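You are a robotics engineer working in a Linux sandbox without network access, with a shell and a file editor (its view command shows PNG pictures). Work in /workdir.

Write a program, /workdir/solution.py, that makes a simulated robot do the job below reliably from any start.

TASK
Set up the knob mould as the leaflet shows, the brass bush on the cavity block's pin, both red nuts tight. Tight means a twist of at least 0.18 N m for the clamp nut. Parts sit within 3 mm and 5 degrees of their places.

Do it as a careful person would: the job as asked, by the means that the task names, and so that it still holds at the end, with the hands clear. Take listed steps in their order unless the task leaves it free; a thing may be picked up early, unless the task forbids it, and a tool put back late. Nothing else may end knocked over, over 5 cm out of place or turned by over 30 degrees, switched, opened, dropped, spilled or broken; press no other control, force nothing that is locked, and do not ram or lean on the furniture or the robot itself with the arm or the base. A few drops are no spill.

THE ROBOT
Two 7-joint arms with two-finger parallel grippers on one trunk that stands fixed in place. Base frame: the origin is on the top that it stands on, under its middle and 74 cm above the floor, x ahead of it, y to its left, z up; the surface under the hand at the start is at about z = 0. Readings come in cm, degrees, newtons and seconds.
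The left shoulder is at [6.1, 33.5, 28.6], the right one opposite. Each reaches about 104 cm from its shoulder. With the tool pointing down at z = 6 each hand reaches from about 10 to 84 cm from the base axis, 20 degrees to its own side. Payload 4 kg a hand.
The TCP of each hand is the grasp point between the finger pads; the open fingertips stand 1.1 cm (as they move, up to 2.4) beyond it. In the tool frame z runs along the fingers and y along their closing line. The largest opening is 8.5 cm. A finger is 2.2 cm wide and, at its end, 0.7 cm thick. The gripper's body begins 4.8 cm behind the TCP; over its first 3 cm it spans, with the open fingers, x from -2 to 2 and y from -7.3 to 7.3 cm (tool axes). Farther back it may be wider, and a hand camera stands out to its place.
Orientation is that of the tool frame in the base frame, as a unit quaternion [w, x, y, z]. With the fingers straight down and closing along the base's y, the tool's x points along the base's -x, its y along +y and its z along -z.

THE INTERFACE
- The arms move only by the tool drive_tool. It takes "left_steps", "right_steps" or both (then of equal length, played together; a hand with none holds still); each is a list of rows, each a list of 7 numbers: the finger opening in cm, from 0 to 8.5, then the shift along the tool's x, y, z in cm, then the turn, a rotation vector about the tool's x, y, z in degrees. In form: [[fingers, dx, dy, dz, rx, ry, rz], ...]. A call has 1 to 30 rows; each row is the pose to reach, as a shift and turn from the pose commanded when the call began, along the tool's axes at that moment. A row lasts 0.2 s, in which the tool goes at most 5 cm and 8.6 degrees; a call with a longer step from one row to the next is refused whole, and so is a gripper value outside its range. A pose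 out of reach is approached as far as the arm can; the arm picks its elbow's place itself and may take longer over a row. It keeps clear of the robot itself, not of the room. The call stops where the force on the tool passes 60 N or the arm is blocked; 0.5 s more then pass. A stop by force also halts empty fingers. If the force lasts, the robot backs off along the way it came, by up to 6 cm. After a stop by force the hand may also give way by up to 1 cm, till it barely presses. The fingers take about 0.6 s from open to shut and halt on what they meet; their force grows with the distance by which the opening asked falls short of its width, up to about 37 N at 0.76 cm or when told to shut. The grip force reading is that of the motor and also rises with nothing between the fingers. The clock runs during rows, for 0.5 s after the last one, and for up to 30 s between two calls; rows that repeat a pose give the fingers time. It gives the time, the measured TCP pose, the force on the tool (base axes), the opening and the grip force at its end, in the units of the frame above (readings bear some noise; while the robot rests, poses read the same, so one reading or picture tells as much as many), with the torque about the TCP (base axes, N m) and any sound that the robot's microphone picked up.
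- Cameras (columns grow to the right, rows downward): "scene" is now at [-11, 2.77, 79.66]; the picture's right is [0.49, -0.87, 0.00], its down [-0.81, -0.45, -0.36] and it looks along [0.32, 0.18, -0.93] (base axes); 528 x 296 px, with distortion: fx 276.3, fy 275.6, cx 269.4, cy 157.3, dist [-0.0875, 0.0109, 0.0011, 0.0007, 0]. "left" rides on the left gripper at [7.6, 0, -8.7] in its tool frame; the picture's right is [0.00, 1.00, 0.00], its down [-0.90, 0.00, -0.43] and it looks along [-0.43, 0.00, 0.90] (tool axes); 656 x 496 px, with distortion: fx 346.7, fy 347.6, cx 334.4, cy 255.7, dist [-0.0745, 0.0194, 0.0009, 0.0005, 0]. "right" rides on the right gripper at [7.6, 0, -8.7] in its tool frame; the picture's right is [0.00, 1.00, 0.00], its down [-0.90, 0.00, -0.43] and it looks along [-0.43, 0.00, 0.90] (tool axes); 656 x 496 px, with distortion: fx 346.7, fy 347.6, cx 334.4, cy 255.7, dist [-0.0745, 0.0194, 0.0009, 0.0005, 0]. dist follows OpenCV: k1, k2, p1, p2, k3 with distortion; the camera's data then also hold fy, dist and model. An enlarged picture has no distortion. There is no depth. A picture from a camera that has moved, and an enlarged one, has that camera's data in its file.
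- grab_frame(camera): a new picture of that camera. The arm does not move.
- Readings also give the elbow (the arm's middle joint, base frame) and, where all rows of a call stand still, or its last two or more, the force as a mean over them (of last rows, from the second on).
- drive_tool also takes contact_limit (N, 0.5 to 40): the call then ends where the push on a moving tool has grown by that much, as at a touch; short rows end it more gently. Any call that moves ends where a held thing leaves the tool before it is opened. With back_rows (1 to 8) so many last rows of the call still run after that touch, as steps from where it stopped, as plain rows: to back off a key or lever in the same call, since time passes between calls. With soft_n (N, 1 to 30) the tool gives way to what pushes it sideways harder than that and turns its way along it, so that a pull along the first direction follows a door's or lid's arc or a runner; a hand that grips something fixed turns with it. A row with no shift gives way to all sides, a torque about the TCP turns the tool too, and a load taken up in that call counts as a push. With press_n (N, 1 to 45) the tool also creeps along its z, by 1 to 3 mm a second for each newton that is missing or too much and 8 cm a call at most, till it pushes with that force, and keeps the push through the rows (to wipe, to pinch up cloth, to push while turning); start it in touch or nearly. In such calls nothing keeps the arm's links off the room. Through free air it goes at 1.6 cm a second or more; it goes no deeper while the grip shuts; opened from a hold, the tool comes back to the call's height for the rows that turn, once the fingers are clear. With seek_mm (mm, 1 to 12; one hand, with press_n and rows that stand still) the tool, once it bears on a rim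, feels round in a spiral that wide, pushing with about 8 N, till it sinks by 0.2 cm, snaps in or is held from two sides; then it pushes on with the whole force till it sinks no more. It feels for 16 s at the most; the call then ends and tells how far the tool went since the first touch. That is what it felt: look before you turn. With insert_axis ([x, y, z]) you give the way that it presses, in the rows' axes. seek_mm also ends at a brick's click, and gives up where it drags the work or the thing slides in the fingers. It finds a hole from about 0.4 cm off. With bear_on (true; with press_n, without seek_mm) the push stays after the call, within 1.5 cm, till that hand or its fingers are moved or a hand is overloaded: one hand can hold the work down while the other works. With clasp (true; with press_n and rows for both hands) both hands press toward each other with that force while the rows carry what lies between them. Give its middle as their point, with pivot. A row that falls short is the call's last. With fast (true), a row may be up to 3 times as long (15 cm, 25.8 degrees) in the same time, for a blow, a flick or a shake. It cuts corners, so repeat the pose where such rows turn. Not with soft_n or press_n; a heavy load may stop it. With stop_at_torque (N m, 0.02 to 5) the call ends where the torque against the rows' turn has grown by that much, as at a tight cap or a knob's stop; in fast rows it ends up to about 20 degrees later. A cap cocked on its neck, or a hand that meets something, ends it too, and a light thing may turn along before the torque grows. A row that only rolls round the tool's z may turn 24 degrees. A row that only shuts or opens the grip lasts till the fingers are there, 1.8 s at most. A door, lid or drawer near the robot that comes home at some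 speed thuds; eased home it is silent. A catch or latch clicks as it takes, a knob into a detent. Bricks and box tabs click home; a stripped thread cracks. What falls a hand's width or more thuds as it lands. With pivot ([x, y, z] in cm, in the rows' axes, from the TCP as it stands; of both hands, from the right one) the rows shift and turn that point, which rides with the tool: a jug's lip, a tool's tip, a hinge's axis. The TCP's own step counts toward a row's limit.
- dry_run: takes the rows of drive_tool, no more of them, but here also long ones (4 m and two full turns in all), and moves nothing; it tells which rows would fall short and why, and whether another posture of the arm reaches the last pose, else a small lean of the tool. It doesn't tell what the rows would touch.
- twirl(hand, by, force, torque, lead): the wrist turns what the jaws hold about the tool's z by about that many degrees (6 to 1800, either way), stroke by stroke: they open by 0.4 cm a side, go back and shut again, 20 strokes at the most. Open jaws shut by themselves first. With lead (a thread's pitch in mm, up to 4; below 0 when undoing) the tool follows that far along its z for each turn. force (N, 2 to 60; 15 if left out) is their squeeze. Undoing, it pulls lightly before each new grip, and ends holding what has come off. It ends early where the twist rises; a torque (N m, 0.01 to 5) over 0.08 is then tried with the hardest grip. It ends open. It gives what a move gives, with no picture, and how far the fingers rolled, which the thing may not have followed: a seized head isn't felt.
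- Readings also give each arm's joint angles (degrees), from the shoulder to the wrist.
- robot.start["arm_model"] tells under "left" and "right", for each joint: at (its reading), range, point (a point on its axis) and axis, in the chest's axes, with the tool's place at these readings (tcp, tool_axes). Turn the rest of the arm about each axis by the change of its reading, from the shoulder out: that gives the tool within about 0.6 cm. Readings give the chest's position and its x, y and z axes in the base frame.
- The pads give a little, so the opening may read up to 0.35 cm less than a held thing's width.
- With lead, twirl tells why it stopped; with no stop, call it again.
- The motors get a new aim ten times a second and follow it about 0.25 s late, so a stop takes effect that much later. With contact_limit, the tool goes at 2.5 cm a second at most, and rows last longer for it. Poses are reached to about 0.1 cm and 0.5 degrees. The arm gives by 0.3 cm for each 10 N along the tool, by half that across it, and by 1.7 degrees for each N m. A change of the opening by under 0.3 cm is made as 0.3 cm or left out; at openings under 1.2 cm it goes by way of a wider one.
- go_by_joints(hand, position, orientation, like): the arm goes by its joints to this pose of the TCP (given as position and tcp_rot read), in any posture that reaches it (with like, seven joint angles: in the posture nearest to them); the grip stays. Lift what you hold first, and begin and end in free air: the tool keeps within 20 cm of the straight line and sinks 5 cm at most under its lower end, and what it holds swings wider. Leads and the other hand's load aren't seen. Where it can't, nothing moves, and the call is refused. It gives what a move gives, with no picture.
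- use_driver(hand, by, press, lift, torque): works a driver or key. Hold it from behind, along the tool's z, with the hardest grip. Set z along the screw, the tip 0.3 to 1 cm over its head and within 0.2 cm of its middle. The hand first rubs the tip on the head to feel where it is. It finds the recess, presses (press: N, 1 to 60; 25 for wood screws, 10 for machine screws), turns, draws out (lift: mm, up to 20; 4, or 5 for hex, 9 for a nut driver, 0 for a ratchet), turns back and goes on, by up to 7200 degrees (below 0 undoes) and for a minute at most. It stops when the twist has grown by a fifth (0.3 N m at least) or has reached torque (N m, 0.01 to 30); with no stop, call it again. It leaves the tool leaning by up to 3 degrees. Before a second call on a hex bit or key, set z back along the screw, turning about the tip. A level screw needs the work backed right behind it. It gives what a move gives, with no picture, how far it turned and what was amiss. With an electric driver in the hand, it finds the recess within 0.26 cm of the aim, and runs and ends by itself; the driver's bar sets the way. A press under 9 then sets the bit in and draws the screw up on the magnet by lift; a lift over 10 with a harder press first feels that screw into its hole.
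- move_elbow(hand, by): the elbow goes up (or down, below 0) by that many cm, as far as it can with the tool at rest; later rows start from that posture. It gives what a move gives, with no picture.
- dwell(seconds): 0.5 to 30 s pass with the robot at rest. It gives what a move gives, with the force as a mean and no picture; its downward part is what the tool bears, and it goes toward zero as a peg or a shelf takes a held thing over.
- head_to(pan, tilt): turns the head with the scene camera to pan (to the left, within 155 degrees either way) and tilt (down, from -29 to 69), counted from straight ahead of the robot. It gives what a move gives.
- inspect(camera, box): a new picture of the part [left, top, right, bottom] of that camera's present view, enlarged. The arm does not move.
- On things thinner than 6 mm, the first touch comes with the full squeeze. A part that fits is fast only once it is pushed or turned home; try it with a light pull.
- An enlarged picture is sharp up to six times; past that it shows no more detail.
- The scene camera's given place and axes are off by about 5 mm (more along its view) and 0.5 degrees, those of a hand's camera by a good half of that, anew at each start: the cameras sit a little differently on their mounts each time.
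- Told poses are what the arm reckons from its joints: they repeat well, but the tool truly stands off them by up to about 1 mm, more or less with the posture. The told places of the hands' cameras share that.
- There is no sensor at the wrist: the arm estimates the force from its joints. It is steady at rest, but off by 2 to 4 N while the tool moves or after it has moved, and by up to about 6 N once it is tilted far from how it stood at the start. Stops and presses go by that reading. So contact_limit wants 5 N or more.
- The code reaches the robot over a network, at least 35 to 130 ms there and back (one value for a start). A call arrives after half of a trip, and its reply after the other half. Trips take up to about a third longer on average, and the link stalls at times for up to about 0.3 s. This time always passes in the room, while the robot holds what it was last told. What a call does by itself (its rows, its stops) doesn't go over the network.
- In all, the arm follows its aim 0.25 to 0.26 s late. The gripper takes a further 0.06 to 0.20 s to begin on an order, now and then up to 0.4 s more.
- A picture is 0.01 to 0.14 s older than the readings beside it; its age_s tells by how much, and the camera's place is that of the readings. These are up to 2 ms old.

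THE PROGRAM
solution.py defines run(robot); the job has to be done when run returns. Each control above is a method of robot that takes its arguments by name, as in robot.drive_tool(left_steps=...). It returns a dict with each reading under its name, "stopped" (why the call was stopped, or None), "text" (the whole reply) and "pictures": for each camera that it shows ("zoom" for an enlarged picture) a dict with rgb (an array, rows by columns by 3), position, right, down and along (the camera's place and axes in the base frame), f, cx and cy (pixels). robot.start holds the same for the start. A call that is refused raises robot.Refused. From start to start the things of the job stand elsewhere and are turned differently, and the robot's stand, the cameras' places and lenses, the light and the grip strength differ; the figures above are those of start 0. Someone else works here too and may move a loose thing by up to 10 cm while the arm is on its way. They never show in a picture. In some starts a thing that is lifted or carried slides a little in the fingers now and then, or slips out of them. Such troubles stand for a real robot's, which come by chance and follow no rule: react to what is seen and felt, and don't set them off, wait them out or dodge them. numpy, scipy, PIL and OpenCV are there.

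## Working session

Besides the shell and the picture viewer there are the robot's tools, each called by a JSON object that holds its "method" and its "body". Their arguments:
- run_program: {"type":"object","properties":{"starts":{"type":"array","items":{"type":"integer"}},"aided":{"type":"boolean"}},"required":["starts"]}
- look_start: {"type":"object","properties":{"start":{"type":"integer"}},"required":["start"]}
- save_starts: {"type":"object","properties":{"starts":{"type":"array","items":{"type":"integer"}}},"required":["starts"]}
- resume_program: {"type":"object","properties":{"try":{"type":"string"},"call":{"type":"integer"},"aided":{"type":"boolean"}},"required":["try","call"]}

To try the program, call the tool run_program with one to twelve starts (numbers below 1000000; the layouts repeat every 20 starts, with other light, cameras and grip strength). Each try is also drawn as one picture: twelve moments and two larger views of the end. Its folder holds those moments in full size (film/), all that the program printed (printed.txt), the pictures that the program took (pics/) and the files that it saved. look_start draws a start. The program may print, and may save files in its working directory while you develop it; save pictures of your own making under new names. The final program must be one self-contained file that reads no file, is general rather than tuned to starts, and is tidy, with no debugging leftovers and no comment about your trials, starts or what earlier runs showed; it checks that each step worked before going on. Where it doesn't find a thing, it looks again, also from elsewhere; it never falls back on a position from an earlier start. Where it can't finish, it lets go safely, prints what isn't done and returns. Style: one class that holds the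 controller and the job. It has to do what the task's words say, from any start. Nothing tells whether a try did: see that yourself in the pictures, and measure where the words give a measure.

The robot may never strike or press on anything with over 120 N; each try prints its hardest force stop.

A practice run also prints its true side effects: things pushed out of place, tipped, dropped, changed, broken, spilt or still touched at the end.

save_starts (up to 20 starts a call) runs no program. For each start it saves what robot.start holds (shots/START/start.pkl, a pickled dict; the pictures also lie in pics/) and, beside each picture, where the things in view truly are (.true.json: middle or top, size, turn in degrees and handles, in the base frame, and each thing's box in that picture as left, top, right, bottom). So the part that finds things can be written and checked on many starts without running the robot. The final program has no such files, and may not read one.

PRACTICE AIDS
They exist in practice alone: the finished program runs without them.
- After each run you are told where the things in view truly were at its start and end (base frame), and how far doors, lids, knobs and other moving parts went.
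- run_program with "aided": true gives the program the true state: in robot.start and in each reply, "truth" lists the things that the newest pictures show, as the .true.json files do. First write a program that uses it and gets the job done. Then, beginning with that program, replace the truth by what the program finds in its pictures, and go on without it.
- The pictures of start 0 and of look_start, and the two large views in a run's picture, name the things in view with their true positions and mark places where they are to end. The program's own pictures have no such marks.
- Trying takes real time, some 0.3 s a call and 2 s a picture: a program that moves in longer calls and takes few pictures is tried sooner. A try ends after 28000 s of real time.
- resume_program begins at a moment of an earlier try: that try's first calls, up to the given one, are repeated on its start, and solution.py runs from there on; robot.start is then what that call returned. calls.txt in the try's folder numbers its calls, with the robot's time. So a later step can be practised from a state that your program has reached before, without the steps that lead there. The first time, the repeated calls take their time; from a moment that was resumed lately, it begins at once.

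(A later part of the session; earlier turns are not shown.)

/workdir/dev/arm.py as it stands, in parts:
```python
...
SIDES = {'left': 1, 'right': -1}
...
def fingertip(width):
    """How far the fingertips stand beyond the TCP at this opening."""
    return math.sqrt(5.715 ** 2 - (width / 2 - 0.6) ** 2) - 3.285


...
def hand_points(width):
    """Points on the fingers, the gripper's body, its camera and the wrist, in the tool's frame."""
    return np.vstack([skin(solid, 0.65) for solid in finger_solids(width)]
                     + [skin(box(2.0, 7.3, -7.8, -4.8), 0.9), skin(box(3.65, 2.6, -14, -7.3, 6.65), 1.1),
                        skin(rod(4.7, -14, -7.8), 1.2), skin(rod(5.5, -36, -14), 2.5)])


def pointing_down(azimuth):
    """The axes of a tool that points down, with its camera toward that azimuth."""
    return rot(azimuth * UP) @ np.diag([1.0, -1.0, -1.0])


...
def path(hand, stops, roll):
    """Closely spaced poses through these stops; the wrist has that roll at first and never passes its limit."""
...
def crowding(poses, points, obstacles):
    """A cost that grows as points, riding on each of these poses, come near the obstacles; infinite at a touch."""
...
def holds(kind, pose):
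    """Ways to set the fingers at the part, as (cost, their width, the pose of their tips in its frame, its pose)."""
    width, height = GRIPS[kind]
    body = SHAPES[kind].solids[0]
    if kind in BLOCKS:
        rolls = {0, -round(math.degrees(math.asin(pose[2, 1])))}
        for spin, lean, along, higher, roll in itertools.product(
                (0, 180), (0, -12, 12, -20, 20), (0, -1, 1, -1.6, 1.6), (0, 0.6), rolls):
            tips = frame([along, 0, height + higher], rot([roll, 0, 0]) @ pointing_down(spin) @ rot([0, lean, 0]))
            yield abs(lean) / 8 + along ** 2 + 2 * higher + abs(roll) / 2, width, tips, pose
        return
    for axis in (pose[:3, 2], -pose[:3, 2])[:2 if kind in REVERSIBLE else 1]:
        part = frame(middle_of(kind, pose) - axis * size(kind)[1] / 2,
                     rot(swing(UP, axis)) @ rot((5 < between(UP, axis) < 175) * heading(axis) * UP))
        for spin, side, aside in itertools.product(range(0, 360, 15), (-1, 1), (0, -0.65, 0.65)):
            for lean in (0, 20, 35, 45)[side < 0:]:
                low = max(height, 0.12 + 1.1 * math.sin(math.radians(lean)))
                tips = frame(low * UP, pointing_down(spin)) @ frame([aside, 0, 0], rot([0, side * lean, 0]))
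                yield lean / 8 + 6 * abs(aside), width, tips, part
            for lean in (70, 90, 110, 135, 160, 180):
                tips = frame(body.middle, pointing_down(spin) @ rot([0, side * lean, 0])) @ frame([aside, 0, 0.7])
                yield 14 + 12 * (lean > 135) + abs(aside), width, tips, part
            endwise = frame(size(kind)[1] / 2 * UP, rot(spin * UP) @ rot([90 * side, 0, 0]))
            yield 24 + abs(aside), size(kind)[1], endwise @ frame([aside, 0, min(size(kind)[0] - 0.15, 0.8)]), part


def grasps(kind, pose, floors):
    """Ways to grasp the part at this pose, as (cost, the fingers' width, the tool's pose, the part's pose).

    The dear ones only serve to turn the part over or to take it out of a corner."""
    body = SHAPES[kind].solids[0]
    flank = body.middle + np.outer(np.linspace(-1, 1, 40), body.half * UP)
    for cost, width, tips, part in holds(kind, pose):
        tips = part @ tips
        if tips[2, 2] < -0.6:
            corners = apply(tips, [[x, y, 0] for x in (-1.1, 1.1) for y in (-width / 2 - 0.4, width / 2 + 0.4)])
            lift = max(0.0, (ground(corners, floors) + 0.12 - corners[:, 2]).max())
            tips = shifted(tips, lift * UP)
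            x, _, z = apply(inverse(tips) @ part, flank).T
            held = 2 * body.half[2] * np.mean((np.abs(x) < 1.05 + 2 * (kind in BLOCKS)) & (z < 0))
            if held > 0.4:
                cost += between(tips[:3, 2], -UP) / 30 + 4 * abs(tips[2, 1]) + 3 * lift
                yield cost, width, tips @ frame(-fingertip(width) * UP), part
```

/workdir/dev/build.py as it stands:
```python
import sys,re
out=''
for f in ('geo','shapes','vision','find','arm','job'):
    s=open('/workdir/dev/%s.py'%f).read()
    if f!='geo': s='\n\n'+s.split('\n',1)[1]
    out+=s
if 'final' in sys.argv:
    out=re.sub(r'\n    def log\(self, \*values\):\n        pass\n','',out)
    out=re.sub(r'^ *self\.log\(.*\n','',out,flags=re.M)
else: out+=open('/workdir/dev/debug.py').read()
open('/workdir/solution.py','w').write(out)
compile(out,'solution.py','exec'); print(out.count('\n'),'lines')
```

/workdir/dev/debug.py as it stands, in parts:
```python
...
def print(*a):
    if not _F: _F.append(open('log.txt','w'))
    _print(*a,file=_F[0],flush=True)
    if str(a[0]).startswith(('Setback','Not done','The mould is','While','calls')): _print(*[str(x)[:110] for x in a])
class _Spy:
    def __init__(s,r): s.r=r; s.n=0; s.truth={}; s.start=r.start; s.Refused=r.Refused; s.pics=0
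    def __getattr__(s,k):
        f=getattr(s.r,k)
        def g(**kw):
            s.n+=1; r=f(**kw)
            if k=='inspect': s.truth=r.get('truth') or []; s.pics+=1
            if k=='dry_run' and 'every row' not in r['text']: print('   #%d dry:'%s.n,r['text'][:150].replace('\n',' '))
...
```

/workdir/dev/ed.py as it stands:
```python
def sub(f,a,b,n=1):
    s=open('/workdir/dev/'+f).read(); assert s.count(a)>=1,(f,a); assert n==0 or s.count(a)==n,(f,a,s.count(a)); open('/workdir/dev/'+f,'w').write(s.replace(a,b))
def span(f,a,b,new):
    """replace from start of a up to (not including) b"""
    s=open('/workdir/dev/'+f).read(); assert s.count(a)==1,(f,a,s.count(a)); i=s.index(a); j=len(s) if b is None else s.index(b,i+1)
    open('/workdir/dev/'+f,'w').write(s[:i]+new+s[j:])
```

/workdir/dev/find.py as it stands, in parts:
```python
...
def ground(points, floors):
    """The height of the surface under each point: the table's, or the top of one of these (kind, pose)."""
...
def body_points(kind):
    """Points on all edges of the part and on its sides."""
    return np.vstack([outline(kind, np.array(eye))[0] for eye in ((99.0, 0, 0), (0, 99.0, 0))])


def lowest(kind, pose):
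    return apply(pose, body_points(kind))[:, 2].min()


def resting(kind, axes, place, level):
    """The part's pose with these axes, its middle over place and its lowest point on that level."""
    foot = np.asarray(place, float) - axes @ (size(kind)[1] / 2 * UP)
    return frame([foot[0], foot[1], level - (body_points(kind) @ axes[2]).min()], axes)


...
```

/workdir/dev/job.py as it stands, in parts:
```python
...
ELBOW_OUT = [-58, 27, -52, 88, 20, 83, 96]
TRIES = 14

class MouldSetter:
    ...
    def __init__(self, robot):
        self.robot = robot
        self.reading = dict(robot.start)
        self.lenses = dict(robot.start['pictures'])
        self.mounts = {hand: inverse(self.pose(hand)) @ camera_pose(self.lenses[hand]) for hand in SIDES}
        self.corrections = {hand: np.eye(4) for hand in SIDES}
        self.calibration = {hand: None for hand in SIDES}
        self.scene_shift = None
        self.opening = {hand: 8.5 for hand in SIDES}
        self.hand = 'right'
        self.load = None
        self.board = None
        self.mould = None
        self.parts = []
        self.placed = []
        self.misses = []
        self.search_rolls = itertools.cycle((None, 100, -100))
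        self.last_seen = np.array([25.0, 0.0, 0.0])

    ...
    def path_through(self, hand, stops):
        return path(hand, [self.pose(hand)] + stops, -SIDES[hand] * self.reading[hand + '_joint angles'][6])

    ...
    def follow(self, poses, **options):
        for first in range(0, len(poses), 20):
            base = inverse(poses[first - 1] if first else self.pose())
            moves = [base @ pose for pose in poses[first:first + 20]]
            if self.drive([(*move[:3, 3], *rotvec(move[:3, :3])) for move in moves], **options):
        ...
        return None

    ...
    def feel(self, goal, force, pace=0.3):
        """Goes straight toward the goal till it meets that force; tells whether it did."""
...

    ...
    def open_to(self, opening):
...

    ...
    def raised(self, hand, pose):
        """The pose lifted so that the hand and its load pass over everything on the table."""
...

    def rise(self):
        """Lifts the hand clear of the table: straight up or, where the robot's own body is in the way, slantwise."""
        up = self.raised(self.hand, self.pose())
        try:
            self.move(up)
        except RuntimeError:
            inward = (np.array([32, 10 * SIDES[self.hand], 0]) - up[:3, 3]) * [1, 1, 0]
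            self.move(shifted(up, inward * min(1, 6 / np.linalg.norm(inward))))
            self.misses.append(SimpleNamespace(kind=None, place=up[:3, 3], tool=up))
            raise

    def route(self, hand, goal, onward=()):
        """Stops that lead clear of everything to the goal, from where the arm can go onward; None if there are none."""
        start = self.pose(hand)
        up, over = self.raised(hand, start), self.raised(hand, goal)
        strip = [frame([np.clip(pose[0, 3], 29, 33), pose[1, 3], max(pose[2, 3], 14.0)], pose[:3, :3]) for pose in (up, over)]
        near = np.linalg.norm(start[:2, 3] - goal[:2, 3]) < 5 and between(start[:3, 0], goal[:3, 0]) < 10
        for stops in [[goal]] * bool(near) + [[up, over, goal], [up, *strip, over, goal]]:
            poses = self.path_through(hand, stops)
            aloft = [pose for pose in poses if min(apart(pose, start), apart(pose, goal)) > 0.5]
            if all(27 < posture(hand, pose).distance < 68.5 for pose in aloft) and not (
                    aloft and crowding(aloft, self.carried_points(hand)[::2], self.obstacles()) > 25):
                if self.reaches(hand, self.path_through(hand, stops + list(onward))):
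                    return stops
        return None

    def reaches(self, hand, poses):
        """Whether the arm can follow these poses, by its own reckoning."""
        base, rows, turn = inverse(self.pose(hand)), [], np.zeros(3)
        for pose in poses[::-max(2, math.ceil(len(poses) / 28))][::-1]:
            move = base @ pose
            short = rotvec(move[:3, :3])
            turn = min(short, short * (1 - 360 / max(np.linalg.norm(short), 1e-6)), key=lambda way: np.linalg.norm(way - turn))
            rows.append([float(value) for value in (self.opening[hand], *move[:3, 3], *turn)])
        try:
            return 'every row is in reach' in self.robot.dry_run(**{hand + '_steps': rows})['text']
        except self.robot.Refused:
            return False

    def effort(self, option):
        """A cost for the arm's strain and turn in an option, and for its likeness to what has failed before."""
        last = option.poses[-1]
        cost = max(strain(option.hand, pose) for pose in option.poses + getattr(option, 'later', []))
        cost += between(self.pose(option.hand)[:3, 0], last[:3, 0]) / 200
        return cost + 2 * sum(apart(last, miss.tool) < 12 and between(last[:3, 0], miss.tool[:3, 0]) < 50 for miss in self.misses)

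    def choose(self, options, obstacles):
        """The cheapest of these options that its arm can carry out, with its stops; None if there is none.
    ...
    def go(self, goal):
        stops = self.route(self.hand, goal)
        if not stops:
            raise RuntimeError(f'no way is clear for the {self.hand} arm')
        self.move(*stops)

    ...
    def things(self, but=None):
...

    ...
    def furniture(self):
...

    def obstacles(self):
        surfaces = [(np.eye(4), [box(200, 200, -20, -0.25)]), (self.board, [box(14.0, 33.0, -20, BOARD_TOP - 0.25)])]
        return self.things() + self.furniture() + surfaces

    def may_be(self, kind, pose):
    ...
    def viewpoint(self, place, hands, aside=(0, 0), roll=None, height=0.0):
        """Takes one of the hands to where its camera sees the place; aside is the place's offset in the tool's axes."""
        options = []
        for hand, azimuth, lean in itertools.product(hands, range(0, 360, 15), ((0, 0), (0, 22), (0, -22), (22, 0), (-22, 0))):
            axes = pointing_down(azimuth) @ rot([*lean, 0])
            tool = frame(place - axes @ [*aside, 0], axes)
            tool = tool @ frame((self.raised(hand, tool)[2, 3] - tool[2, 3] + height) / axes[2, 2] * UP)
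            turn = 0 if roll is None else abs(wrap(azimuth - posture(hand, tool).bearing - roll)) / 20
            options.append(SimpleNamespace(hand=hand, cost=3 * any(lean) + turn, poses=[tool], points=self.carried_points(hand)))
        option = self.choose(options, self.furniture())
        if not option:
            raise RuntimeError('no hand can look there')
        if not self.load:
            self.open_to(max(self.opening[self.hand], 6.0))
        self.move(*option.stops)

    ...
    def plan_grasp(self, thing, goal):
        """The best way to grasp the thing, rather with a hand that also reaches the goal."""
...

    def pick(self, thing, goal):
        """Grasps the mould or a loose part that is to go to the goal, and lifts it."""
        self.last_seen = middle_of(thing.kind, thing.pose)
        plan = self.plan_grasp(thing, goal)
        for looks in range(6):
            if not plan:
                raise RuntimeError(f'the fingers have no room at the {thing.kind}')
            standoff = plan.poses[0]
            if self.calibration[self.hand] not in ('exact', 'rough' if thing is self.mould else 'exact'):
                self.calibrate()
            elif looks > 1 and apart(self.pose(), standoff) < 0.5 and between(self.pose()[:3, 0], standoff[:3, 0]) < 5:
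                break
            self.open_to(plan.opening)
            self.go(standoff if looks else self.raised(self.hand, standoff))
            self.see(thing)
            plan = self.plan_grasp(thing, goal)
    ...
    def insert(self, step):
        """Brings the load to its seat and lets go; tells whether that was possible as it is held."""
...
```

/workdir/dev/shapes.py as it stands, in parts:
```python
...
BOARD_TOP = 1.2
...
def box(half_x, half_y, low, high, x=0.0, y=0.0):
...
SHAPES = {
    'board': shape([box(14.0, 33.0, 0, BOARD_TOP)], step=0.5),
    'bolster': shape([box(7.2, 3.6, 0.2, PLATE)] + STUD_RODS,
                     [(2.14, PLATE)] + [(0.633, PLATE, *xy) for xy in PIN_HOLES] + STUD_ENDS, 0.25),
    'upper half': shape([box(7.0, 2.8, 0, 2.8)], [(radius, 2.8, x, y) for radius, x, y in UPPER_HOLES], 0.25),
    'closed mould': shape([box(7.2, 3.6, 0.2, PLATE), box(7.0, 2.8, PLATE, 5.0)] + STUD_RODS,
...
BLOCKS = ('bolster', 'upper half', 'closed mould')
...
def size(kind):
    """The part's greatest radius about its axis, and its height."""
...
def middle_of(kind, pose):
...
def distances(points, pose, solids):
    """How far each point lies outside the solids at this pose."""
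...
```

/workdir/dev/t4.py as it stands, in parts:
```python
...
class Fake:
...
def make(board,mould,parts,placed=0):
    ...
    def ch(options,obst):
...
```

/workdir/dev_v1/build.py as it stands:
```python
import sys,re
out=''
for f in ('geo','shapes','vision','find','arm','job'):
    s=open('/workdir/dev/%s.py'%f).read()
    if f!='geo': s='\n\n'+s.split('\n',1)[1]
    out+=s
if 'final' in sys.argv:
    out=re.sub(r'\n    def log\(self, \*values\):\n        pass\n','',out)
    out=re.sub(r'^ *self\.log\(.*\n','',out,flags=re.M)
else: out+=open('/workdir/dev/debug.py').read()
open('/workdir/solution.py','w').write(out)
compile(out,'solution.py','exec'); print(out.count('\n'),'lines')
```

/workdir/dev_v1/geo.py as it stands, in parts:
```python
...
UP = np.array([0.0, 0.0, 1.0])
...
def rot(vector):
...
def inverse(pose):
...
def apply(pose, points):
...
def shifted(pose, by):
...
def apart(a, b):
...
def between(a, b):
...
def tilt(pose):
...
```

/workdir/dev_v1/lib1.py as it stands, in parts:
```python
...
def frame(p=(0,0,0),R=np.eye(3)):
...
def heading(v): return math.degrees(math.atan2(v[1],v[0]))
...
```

```bash
cd /workdir && cp -r dev dev_bak_023 && python3 - <<'EOF'
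import sys; sys.path.insert(0,'dev')
from ed import *
sub('arm.py',"""(0, -1, 1, -1.6, 1.6), (0, 0.6), rolls):""","""(0, -1, 1, -1.6, 1.6), (0, 0.6, -0.5), rolls):""")
sub('arm.py',"""yield abs(lean) / 8 + along ** 2 + 2 * higher + abs(roll) / 2, width, tips, pose""","""yield abs(lean) / 8 + along ** 2 + 2 * abs(higher) + abs(roll) / 2, width, tips, pose""")
sub('arm.py',"""            x, _, z = apply(inverse(tips) @ part, flank).T
            held = 2 * body.half[2] * np.mean((np.abs(x) < 1.05 + 2 * (kind in BLOCKS)) & (z < 0))
            if held > 0.4:
""","""            across = part[:3, :3].T @ tips[:3, 1] * [1, 1, 0] * width / 2
            x, _, z = apply(inverse(tips) @ part, [flank + across, flank - across]).T
            held = 2 * body.half[2] * np.mean((np.abs(x) < 1.05 + 2 * (kind in BLOCKS)) & (z < 0), axis=0).min()
            if held > 0.4 + 0.3 * (kind in BLOCKS):
""")
# the dry run always holds the stops
sub('job.py',"""                if self.reaches(hand, self.path_through(hand, stops + list(onward))):""","""                if self.reaches(hand, stops + list(onward)):""")
sub('job.py',"""    def reaches(self, hand, poses):
        \"\"\"Whether the arm can follow these poses, by its own reckoning.\"\"\"
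        base, rows, turn = inverse(self.pose(hand)), [], np.zeros(3)
        for pose in poses[::-max(2, math.ceil(len(poses) / 28))][::-1]:
""","""    def reaches(self, hand, stops):
        \"\"\"Whether the arm can go through these stops, by its own reckoning.\"\"\"
        poses = self.path_through(hand, stops)
        corners = {max(index for index, pose in enumerate(poses) if np.allclose(pose, stop, atol=1e-4)) for stop in stops}
        base, rows, turn = inverse(self.pose(hand)), [], np.zeros(3)
        for pose in [poses[index] for index in sorted(corners.union(range(0, len(poses), math.ceil(len(poses) / 22))))]:
""")
EOF
cd dev && python3 t10.py; grep -n "def body_points" -A8 vision.py find.py | head -30; grep -n "def ground" -A14 vision.py find.py; grep -n "def lowest" -A6 vision.py find.py;  grep -n "def resting" -A8 vision.py find.py; sed -n 285,313p job.py
```

```text
[11.32, 2.01, 4.29] right cost 8.4 lean 24 open 7.7 tips in part [[1.0, 3.6, 0.8], [1.0, -3.6, 0.8]] y [-0. -1. -0.] z [-0.34 -0.   -0.94]
[11.2, 2.1, 4.3] right cost 8.4 lean 24 open 7.7 tips in part [[1.0, 3.6, 0.8], [1.0, -3.6, 0.8]] y [-0. -1. -0.] z [-0.34 -0.   -0.94]
[11.1, 2.1, 4.3] right cost 8.4 lean 24 open 7.7 tips in part [[1.0, 3.6, 0.8], [1.0, -3.6, 0.8]] y [-0. -1. -0.] z [-0.34 -0.   -0.94]
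[11.5, 2.1, 4.3] right cost 6.7 lean 18 open 8.5 tips in part [[1.6, 3.6, 0.3], [1.6, -3.6, 0.3]] y [-0. -1. -0.] z [-0.21 -0.   -0.98]
[9.94, 2.35, 3.96] none
find.py:28:def body_points(kind):
find.py-29-    """Points on all edges of the part and on its sides."""
find.py-30-    return np.vstack([outline(kind, np.array(eye))[0] for eye in ((99.0, 0, 0), (0, 99.0, 0))])
find.py-31-
find.py-32-
find.py-33-def lowest(kind, pose):
find.py-34-    return apply(pose, body_points(kind))[:, 2].min()
find.py-35-
find.py-36-
find.py:17:def ground(points, floors):
find.py-18-    """The height of the surface under each point: the table's, or the top of one of these (kind, pose)."""
find.py-19-    points = np.asarray(points, float)
find.py-20-    result = np.zeros(points.shape[:-1])
find.py-21-    for kind, pose in floors:
find.py-22-        inside = (np.abs(apply(inverse(pose), points)[..., :2]) < SHAPES[kind].solids[0].half[:2]).all(-1)
find.py-23-        result = np.maximum(result, inside * top_of(kind, pose))
find.py-24-    return result
find.py-25-
find.py-26-
find.py-27-@functools.lru_cache(None)
find.py-28-def body_points(kind):
find.py-29-    """Points on all edges of the part and on its sides."""
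find.py-30-    return np.vstack([outline(kind, np.array(eye))[0] for eye in ((99.0, 0, 0), (0, 99.0, 0))])
find.py-31-
find.py:33:def lowest(kind, pose):
find.py-34-    return apply(pose, body_points(kind))[:, 2].min()
find.py-35-
find.py-36-
find.py-37-def resting(kind, axes, place, level):
find.py-38-    """The part's pose with these axes, its middle over place and its lowest point on that level."""
find.py-39-    foot = np.asarray(place, float) - axes @ (size(kind)[1] / 2 * UP)
find.py:37:def resting(kind, axes, place, level):
find.py-38-    """The part's pose with these axes, its middle over place and its lowest point on that level."""
find.py-39-    foot = np.asarray(place, float) - axes @ (size(kind)[1] / 2 * UP)
find.py-40-    return frame([foot[0], foot[1], level - (body_points(kind) @ axes[2]).min()], axes)
find.py-41-
find.py-42-
find.py-43-def attitudes(kind, tilts):
find.py-44-    """The axes of a round part at these tilts, toward all sides."""
find.py-45-    return [rot(angle * UP) @ rot([0, slant, 0]) for slant in tilts
        """An enlarged view from the hand of a part at this pose and of that margin round it."""
        camera = self.pose() @ self.mounts[self.hand]
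        points = apply(pose, body_points(kind))
        points = np.vstack([points + sign * margin * camera[:3, axis] for sign in (-1, 1) for axis in (0, 1)])
        picture = self.enlarged(self.hand, *self.window(self.hand, camera, points))
        view = make_view(picture['rgb'], picture['f'], (picture['cx'], picture['cy']),
                         camera_pose(picture) @ self.corrections[self.hand])
        view = reduced(view, 60 / scale_at(view, middle_of(kind, pose)))
        view.screens = [(self.pose(), finger_solids(self.width()))]
        return view

    def survey(self):
        """Finds the board, the mould and the loose parts from the head, with both arms aside."""
        self.park()
        if self.board is None:
            self.use('left' if self.hand == 'right' else 'right')
        self.robot.head_to(pan=0, tilt=66)
        self.lenses['scene'] = self.robot.grab_frame(camera='scene')['pictures']['scene']
        corners = [[x, y, 0] for x in AREA[:2] for y in (0.85 * AREA[2], 0.85 * AREA[3])]
        cuts = np.linspace(*self.window('scene', camera_pose(self.lenses['scene']), corners), 4)
        view = plan_view([self.enlarged('scene', (cuts[i, 0], cuts[j, 1]), (cuts[i + 1, 0], cuts[j + 1, 1]))
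                          for i in range(3) for j in range(3)], AREA, 14)
        board = find_board(view, AREA)
        if support('board', view, board) < 0.4:
            raise RuntimeError('the board is not in view')
        if self.scene_shift is not None:
            shift = (self.board[:3, 3] - board[:3, 3]) if apart(self.board, board) < 2 else self.scene_shift
            view.pose, board = shifted(view.pose, shift), shifted(board, shift)
        self.board = board
```

```bash
cd /workdir && python3 - <<'EOF'
import sys; sys.path.insert(0,'dev')
from ed import *
sub('job.py',"""        corners = {max(index for index, pose in enumerate(poses) if np.allclose(pose, stop, atol=1e-4)) for stop in stops}
        base, rows, turn = inverse(self.pose(hand)), [], np.zeros(3)
        for pose in [poses[index] for index in sorted(corners.union(range(0, len(poses), math.ceil(len(poses) / 22))))]:
            move = base @ pose
""","""        corners = {int(np.abs(poses - stop).sum((1, 2)).argmin()) for stop in stops}
        base, rows, turn = inverse(self.pose(hand)), [], np.zeros(3)
        for index in sorted(corners.union(range(len(poses) - 1, 0, -math.ceil(len(poses) / 22)))):
            move = base @ poses[index]
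""")
sub('job.py',"""            self.misses.append(SimpleNamespace(kind=None, place=up[:3, 3], tool=up))
""","""            self.dead_ends.append((self.hand, up))
""")
sub('job.py',"""        self.misses = []
""","""        self.misses = []
        self.dead_ends = []
""")
sub('job.py',"""        return cost + 2 * sum(apart(last, miss.tool) < 12 and between(last[:3, 0], miss.tool[:3, 0]) < 50 for miss in self.misses)
""","""        cost += 2 * sum(hand == option.hand and apart(last, tool) < 12 for hand, tool in self.dead_ends)
        failed = [miss.tool for miss in self.misses] + [tool for _, tool in self.dead_ends]
        return cost + 2 * sum(apart(last, tool) < 12 and between(last[:3, 0], tool[:3, 0]) < 50 for tool in failed)
""")
sub('job.py',"""        if not stops:
            raise RuntimeError(f'no way is clear""","""        if not stops:
            self.dead_ends.append((self.hand, goal))
            raise RuntimeError(f'no way is clear""")
sub('job.py',"""    def pick(self, thing, goal):
""","""    def push_clear(self, thing):
        \"\"\"Pushes a thing that the fingers cannot get round to where it has more room.\"\"\"
        body, floors = apply(thing.pose, body_points(thing.kind)[::5]), self.floors(but=thing)
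        others, solids = self.things(but=thing) + self.furniture(), SHAPES[thing.kind].solids
        middle, points = middle_of(thing.kind, thing.pose), hand_points(0.0)
        options = []
        for bearing, length in itertools.product(range(0, 360, 15), (2.5, 4.5)):
            way = rot(bearing * UP)[:, 0]
            sweep = body + np.multiply.outer(np.linspace(0, length, 8), way)[:, None]
            room = np.min([distances(sweep, *other).min(1) for other in others], axis=0)
            if room.min() < min(room[0] - 0.1, 0.3) or (ground(sweep, floors) - sweep[..., 2]).max() > 0.4:
                continue
            line = middle - np.outer(np.arange(0, 10, 0.1), way)
            line[:, 2] = lowest(thing.kind, thing.pose) + min(size(thing.kind)[0], 1.0)
            behind = line[distances(line, thing.pose, solids) < 1.9][-1]
            track = behind + np.outer(np.linspace(0, length + 0.8, 8), way)
            track[:, 2] = ground(track[:, None] + apply(frame(), 1.2 * np.r_[np.eye(3), -np.eye(3)]), floors).max() + 0.3
            if track[0, 2] > body[:, 2].max() - 0.5:
                continue
            for hand, spin, lean in itertools.product(SIDES, range(0, 360, 90), ((0, 0), (0, 20), (0, -20), (20, 0), (-20, 0))):
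                axes = pointing_down(bearing + spin) @ rot([*lean, 0])
                start, end = (frame(tips + 0.3 * any(lean) * UP - fingertip(0) * axes[:, 2], axes) for tips in track[[0, -1]])
                if crowding([start], points, [(thing.pose, solids)]) < math.inf:
                    options.append(SimpleNamespace(hand=hand, cost=20 - 3 * min(room[-1], 6) + 2 * any(lean) + length / 4,
                                                   poses=[self.raised(hand, start), start, end], points=points))
        option = self.choose(options, [obstacle for obstacle in self.obstacles() if obstacle[1] is not solids or obstacle[0] is not thing.pose])
        if option:
            self.open_to(0.0)
            self.move(*option.stops)
            if not self.feel(option.poses[1], 8):
                self.feel(option.poses[2], 25)
            self.mould.exact &= thing is not self.mould
            self.follow(self.path_through(self.hand, [option.poses[1]]))
            self.rise()

    def pick(self, thing, goal):
""")
sub('job.py',"""            if not plan:
                raise RuntimeError(f'the fingers have no room""","""            if not plan:
                self.push_clear(thing)
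                raise RuntimeError(f'the fingers have no room""")
sub('job.py',"TRIES = 14","TRIES = 20")
sub('job.py',"""    def obstacles(self):
        surfaces = [(np.eye(4), [box(200, 200, -20, -0.25)]), (self.board, [box(14.0, 33.0, -20, BOARD_TOP - 0.25)])]
        return self.things() + self.furniture() + surfaces
""","""    def obstacles(self, but=None):
        surfaces = [(np.eye(4), [box(200, 200, -20, -0.25)]), (self.board, [box(14.0, 33.0, -20, BOARD_TOP - 0.25)])]
        return self.things(but) + self.furniture() + surfaces
""")
sub('job.py',"[obstacle for obstacle in self.obstacles() if obstacle[1] is not solids or obstacle[0] is not thing.pose]","self.obstacles(but=thing)")
sub('debug.py',"def __init__(s,r): s.r=r; s.n=0; s.truth={}; s.start=r.start; s.Refused=r.Refused; s.pics=0","""def __init__(s,r):
        s.r=r; s.n=0; s.truth={}; s.start=dict(r.start); s.Refused=r.Refused; s.pics=0
        if len(s.start.get('pictures') or {})<3:
            pics={}
            for c in ('scene','left','right'): q=r.grab_frame(camera=c); pics.update(q['pictures']); s.start.update(q)
            s.start['pictures']=pics""")
EOF
cat > dev/t11.py <<'EOF'
from t4 import *
def run(m,thing,name):
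    m.route=lambda h,g,o=():[g]
    got=[]; ch=m.choose
    def c(o,ob):
        r=ch(o,ob); got.append((len(o),r)); return None
    g=m.plan_grasp(thing,m.board[:3,3]); m.choose=c; t=time.process_time(); m.push_clear(thing); n,o=got[0]
    print(name,'grasp',g and round(g.cost,1),'| n',n,'t %.1f'%(time.process_time()-t), o and (o.hand,round(o.cost,1),o.poses[1][:3,3].round(1),o.poses[2][:3,3].round(1),'lean',round(between(o.poses[1][:3,2],-UP))))
B=frame([25.9,1,0]); R=rot([0,-12.8,0])@rot(91*UP); P=frame(np.array([9.94,2.35,3.96])-R@[0,0,3.4],R)
m=make(B,P,[('guide pin',frame([18.9,2.6,1.2])),('guide pin',frame([6.7,15.5,0]))]); run(m,m.mould,'bolster mast')
P=frame([30,0,1.2],rot(90*UP))
m=make(B,P,[('upper half',frame([8.6,0.5,0],rot(90*UP)))]); run(m,m.parts[0],'upper mast')
m=make(B,P,[('brass bush',resting('brass bush',rot([90,0,0]),[25.55,0,0],1.2)),('upper half',frame([21.9,0,1.2],rot(90*UP)))]); run(m,m.parts[0],'brass between')
m=make(B,P,[('guide pin',resting('guide pin',rot([90,0,0]),[25.85,0,0],1.2))]); run(m,m.parts[0],'pin along bolster')
m=make(B,P,[('guide pin',resting('guide pin',rot([90,0,0]),[11.35,10,0],0))]); run(m,m.parts[0],'pin along board')
m=make(B,P,[('cavity block',frame([7.2,0,0]))]); run(m,m.parts[0],'cavity mast')
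m=make(B,P,[('clamp nut',frame([6.5,0,0]))]); run(m,m.parts[0],'nut mast')
m=make(B,P,[('upper half',frame([23.5,0,1.2],rot(90*UP)))]); run(m,m.parts[0],'upper beside bolster')
EOF
cd dev && python3 t11.py
```

```text
bolster mast grasp None | n 388 t 0.6 ('right', np.float64(13.8), array([ 4.8, 11.3,  2.9]), array([6.5, 8.4, 2.9]), 'lean', 20)
upper mast grasp None | n 128 t 0.3 ('right', np.float64(20.2), array([9.4, 9.3, 2.9]), array([9.4, 6. , 2.9]), 'lean', 20)
brass between grasp None | n 0 t 0.0 None
pin along bolster grasp None | n 0 t 0.0 None
pin along board grasp None | n 0 t 0.0 None
cavity mast grasp 5.6 | n 684 t 1.6 ('right', np.float64(18.7), array([8. , 3.8, 2.9]), array([ 8. , -1.5,  2.9]), 'lean', 20)
nut mast grasp 5.6 | n 828 t 1.8 None
upper beside bolster grasp None | n 128 t 0.2 ('right', np.float64(20.3), array([23.5,  8.8,  3.9]), array([23.5,  5.5,  3.9]), 'lean', 0)
```

```bash
cd /workdir && python3 - <<'EOF'
import sys; sys.path.insert(0,'dev')
from ed import *
span('job.py',"    def push_clear(self, thing):","    def pick(self, thing, goal):",'''    def pushes(self, thing):
        """The ways to shove the thing to where the fingers get round it, as (cost, bearing, the fingertips' track)."""
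        kind, floors, obstacles = thing.kind, self.floors(but=thing), self.obstacles(but=thing)
        body = apply(thing.pose, body_points(kind)[::5])
        usual = sorted(grasps(kind, thing.pose, floors), key=lambda grasp: grasp[0])[:12]
        first = heading(thing.pose[:3, 2 if tilt(thing.pose) > 45 else 0])
        for bearing, length in itertools.product(first + np.arange(0, 360, 90 if kind in BLOCKS else 30), (3, 5, 8, 12)):
            way = rot(bearing * UP)[:, 0]
            sweep = body + np.outer(np.linspace(0, length, 12), way)[:, None]
            room = np.min([distances(sweep, *obstacle).min(1) for obstacle in obstacles], axis=0)
            line = middle_of(kind, thing.pose) - np.outer(np.arange(0, 10, 0.1), way)
            track = line[distances(line, thing.pose, SHAPES[kind].solids) < 2.0][-1] + np.outer([0, 1, length + 1], way)
            track[:, 2] = ground(track[:, None] + 1.4 * np.r_[np.eye(3), -np.eye(3)], floors).max() + 0.3
            if usual and room.min() > min(room[0], 0.2) - 0.3 and track[0, 2] < body[:, 2].max() - 0.5:
                yield length / 2 + min(crowding([shifted(tool, length * way)], hand_points(min(width + 1.2, 8.5)), obstacles)
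                                       for _, width, tool, _ in usual), bearing, track[[0, -1]]

    def push_clear(self, thing):
        """Shoves a thing that cannot be grasped where it is with the shut fingers, if there is a way."""
        options = []
        for (cost, bearing, track), hand, spin, lean in itertools.product(self.pushes(thing), SIDES, range(0, 360, 90), LEANS):
            axes = pointing_down(bearing + spin) @ rot([*lean, 0])
            start, end = (frame(tips + 0.3 * any(lean) * UP - fingertip(0) * axes[:, 2], axes) for tips in track)
            cost += 2 * any(lean) + crowding([start], hand_points(0.0), [(thing.pose, SHAPES[thing.kind].solids)])
            options.append(SimpleNamespace(hand=hand, cost=cost, poses=[self.raised(hand, start), start, end], points=hand_points(0.0)))
        option = self.choose(options, self.obstacles(but=thing))
        if option:
            self.mould.exact &= thing is not self.mould
            self.open_to(0.0)
            self.move(*option.stops)
            if not self.feel(option.poses[1], 8):
                self.feel(option.poses[2], 25)
            self.follow(self.path_through(self.hand, [option.poses[1]]))
            self.rise()

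''')
sub('job.py',"range(0, 360, 15), ((0, 0), (0, 22), (0, -22), (22, 0), (-22, 0))):","range(0, 360, 15), LEANS):")
sub('job.py',"TRIES = 20","LEANS = ((0, 0), (0, 22), (0, -22), (22, 0), (-22, 0))\nTRIES = 20")
sub('arm.py',"""            yield 24 + abs(aside), size(kind)[1], endwise @ frame([aside, 0, min(size(kind)[0] - 0.15, 0.8)]), part""",
"""            yield 24 + abs(aside), size(kind)[1], endwise @ frame([1.4 * aside, 0, min(size(kind)[0] - 0.15, 0.8)]), part""")
EOF
cd dev && grep -c "def pick" job.py && python3 t11.py
```

```text
1
bolster mast grasp None | n 240 t 0.3 None
upper mast grasp None | n 320 t 0.4 ('left', np.float64(10.0), array([ 9.5, -8.4,  2.8]), array([9.5, 0.6, 2.8]), 'lean', 22)
brass between grasp None | n 0 t 0.2 None
pin along bolster grasp 24.7 | n 0 t 0.1 None
pin along board grasp 24.7 | n 0 t 0.1 None
cavity mast grasp 5.6 | n 560 t 0.7 ('right', np.float64(11.1), array([ 8.1, -3.9,  2.8]), array([8.1, 9.1, 2.8]), 'lean', 22)
nut mast grasp 5.6 | n 680 t 0.8 None
upper beside bolster grasp None | n 0 t 0.1 None
```

```bash
cd /workdir/dev && cat > t12.py <<'EOF'
from t4 import *
B=frame([25.9,1,0]); R=rot([0,-12.8,0])@rot(91*UP); P=frame(np.array([9.94,2.35,3.96])-R@[0,0,3.4],R)
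m=make(B,P,[('guide pin',frame([18.9,2.6,1.2])),('guide pin',frame([6.7,15.5,0]))])
for c,b,t in m.pushes(m.mould): print(round(c,1),round(b),t.round(1).tolist())
def ch(options,obst):
    rows=[]
    for o in options:
        if o.cost==math.inf: continue
        e=m.effort(o)
        cloud=np.vstack([apply(p,o.points) for p in o.poses]); g=[distances(cloud,*ob).min() for ob in obst]
        rows.append((min(g),int(np.argmin(g)),o.cost,e,o.hand,o.poses[1][:3,3].round(1).tolist(),o.poses[2][:3,3].round(1).tolist()))
    print(len(rows))
    for r in sorted(rows,reverse=True)[:6]: print('  gap %.2f obst %d cost %.1f eff %.1f'%r[:4],r[4:])
m.choose=ch; m.push_clear(m.mould)
EOF
python3 t12.py
```

```text
inf 91 [[10.1, -6.4, 0.3], [10.0, -2.4, 0.3]]
inf 91 [[10.1, -6.4, 0.3], [10.0, -0.4, 0.3]]
inf 271 [[9.8, 11.1, 0.3], [9.9, 7.1, 0.3]]
inf 271 [[9.8, 11.1, 0.3], [9.9, 5.1, 0.3]]
8.7 271 [[9.8, 11.1, 0.3], [10.0, 2.2, 0.3]]
7.4 271 [[9.8, 11.1, 0.3], [10.0, -1.8, 0.3]]
32
  gap -1.65 obst 3 cost 12.7 eff inf ('left', [9.8, 12.0, 2.8], [10.0, 3.0, 2.8])
  gap -1.65 obst 3 cost 12.7 eff 0.6 ('right', [9.8, 12.0, 2.8], [10.0, 3.0, 2.8])
  gap -1.65 obst 3 cost 12.7 eff inf ('right', [9.8, 12.0, 2.8], [10.0, 3.0, 2.8])
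  gap -1.65 obst 3 cost 12.7 eff inf ('left', [9.8, 12.0, 2.8], [10.0, 3.0, 2.8])
  gap -1.81 obst 3 cost 13.6 eff inf ('left', [9.8, 12.0, 2.8], [10.0, 3.0, 2.8])
  gap -1.81 obst 3 cost 13.6 eff inf ('left', [9.8, 12.0, 2.8], [10.0, 3.0, 2.8])
```

```bash
cd /workdir && python3 - <<'EOF'
import sys; sys.path.insert(0,'dev')
from ed import *
sub('job.py',"""            line = middle_of(kind, thing.pose) - np.outer(np.arange(0, 10, 0.1), way)
""","""            line = apply(thing.pose, SHAPES[kind].solids[0].middle) - np.outer(np.arange(0, 10, 0.1), way)
""")
sub('job.py',"""            track[:, 2] = ground(track[:, None] + 1.4 * np.r_[np.eye(3), -np.eye(3)], floors).max() + 0.3
""","""            track[:, 2] = max(line[0, 2] - 0.6, ground(track[:, None] + 1.4 * np.r_[np.eye(3), -np.eye(3)], floors).max() + 0.3)
""")
EOF
cd dev; python3 t12.py; python3 t11.py; cd ..; python3 dev/build.py; wc -l solution.py
```

```text
inf 91 [[10.6, -6.8, 1.5], [10.5, -2.8, 1.5]]
inf 91 [[10.6, -6.8, 1.5], [10.5, -0.8, 1.5]]
inf 271 [[10.3, 11.5, 1.2], [10.3, 7.5, 1.2]]
inf 271 [[10.3, 11.5, 1.2], [10.4, 5.5, 1.2]]
8.7 271 [[10.3, 11.5, 1.2], [10.4, 2.5, 1.2]]
7.4 271 [[10.3, 11.5, 1.2], [10.5, -1.4, 1.2]]
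56
  gap 0.54 obst 6 cost 12.7 eff 2.4 ('left', [11.2, 11.6, 3.7], [11.3, 2.6, 3.7])
  gap 0.54 obst 6 cost 12.7 eff 1.4 ('right', [11.2, 11.6, 3.7], [11.3, 2.6, 3.7])
  gap 0.54 obst 6 cost 12.7 eff 2.9 ('left', [11.2, 11.6, 3.7], [11.3, 2.6, 3.7])
  gap 0.54 obst 6 cost 12.7 eff 0.5 ('right', [11.2, 11.6, 3.7], [11.3, 2.6, 3.7])
  gap 0.54 obst 6 cost 11.4 eff 2.4 ('left', [11.2, 11.6, 3.7], [11.4, -1.4, 3.7])
  gap 0.54 obst 6 cost 11.4 eff 1.4 ('right', [11.2, 11.6, 3.7], [11.4, -1.4, 3.7])
bolster mast grasp None | n 240 t 0.4 ('right', np.float64(11.4), array([11.2, 11.6,  3.7]), array([11.4, -1.4,  3.7]), 'lean', 22)
upper mast grasp None | n 320 t 0.4 ('left', np.float64(10.0), array([ 9.5, -8.4,  3.3]), array([9.5, 0.6, 3.3]), 'lean', 22)
brass between grasp None | n 0 t 0.2 None
pin along bolster grasp 24.7 | n 0 t 0.2 None
pin along board grasp 24.7 | n 0 t 0.2 None
cavity mast grasp 5.6 | n 560 t 0.7 ('right', np.float64(11.1), array([ 8.1, -3.9,  3.1]), array([8.1, 9.1, 3.1]), 'lean', 22)
nut mast grasp 5.6 | n 680 t 0.9 None
upper beside bolster grasp None | n 0 t 0.1 None
1690 lines
1690 solution.py
```

```bash
cd /workdir && python3 - <<'EOF'
import sys; sys.path.insert(0,'dev')
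from ed import *
sub('job.py',"np.outer([0, 1, length + 1], way)","np.outer(np.linspace(0, length + 1, 6), way)")
sub('job.py',"for _, width, tool, _ in usual), bearing, track[[0, -1]]","for _, width, tool, _ in usual), bearing, track")
sub('job.py',"""            start, end = (frame(tips + 0.3 * any(lean) * UP - fingertip(0) * axes[:, 2], axes) for tips in track)
            cost += 2 * any(lean) + crowding([start], hand_points(0.0), [(thing.pose, SHAPES[thing.kind].solids)])
            options.append(SimpleNamespace(hand=hand, cost=cost, poses=[self.raised(hand, start), start, end], points=hand_points(0.0)))
""","""            poses = [frame(tips + 0.3 * any(lean) * UP - fingertip(0) * axes[:, 2], axes) for tips in track]
            cost += 2 * any(lean) + crowding(poses[:1], hand_points(0.0), [(thing.pose, SHAPES[thing.kind].solids)])
            options.append(SimpleNamespace(hand=hand, cost=cost, poses=[self.raised(hand, poses[0])] + poses, points=hand_points(0.0)))
""")
sub('job.py',"self.feel(option.poses[2], 25)","self.feel(option.poses[-1], 25)")
EOF
cd dev; python3 t11.py | head -2; cd ..; python3 dev/build.py
```

```text
bolster mast grasp None | n 240 t 0.5 ('right', np.float64(11.4), array([11.2, 11.6,  3.7]), array([11.2,  9. ,  3.7]), 'lean', 22)
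upper mast grasp None | n 320 t 0.5 ('left', np.float64(10.0), array([ 9.5, -8.4,  3.3]), array([ 9.5, -6.6,  3.3]), 'lean', 22)
1690 lines
```

{"method": "resume_program", "body": {"try": "023_start54", "call": 72, "aided": true}}

```text
start 54: the program ran to its end; ended at 1025 s after 448 calls; force stops 0; side effects: none; picture: runs/024_start54/film.png
truly, at the start (base frame, cm): mould bolster middle [11.2, 2.1, 4.3], turned 84.0 degrees; guide pin middle [18.9, 2.6, 3.2], turned 127.0 degrees; cavity block middle [17.2, -16.7, 2.7], turned -29.0 degrees; upper mould half middle [27.0, 15.8, 2.6], turned -119.0 degrees; sprue bush middle [27.0, -22.8, 2.2], turned 134.0 degrees; clamp nut middle [36.2, 9.9, 1.9], turned -27.0 degrees; clamp nut middle [32.5, -9.9, 1.9], turned 68.0 degrees; leaflet middle [52.3, -5.4, 13.3], turned -89.0 degrees; microfibre cloth middle [25.8, -46.3, 2.0], its own corners [[24.6, -44.8, 0.1], [20.3, -53.2, 0.1], [33.0, -47.7, 0.1], [32.3, -36.0, 0.1]], 22% lying open; mould kit board middle [25.9, 1.0, 1.2], turned -90.0 degrees
truly, at the end (base frame, cm): mould bolster middle [23.9, -5.1, 4.6], turned 60.0 degrees; guide pin middle [23.7, -8.9, 4.2], turned -94.0 degrees; guide pin middle [24.2, -1.3, 4.2], turned 109.0 degrees; cavity block middle [23.9, -5.1, 3.7], turned -27.0 degrees; upper mould half middle [23.9, -5.1, 4.8], turned -120.0 degrees; sprue bush middle [24.0, -5.1, 6.4], turned 133.0 degrees; clamp nut middle [21.1, -9.9, 6.9], turned -63.0 degrees; clamp nut middle [26.7, -0.3, 6.9], turned 38.0 degrees; microfibre cloth middle [25.8, -46.3, 2.0], its own corners [[24.6, -44.8, 0.1], [20.3, -53.2, 0.1], [33.0, -47.7, 0.1], [32.3, -36.0, 0.1]], 22% lying open
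Setback: the fingers have no room at the bolster.
The mould is set up.
calls 445 pics 105 cpu 60
```

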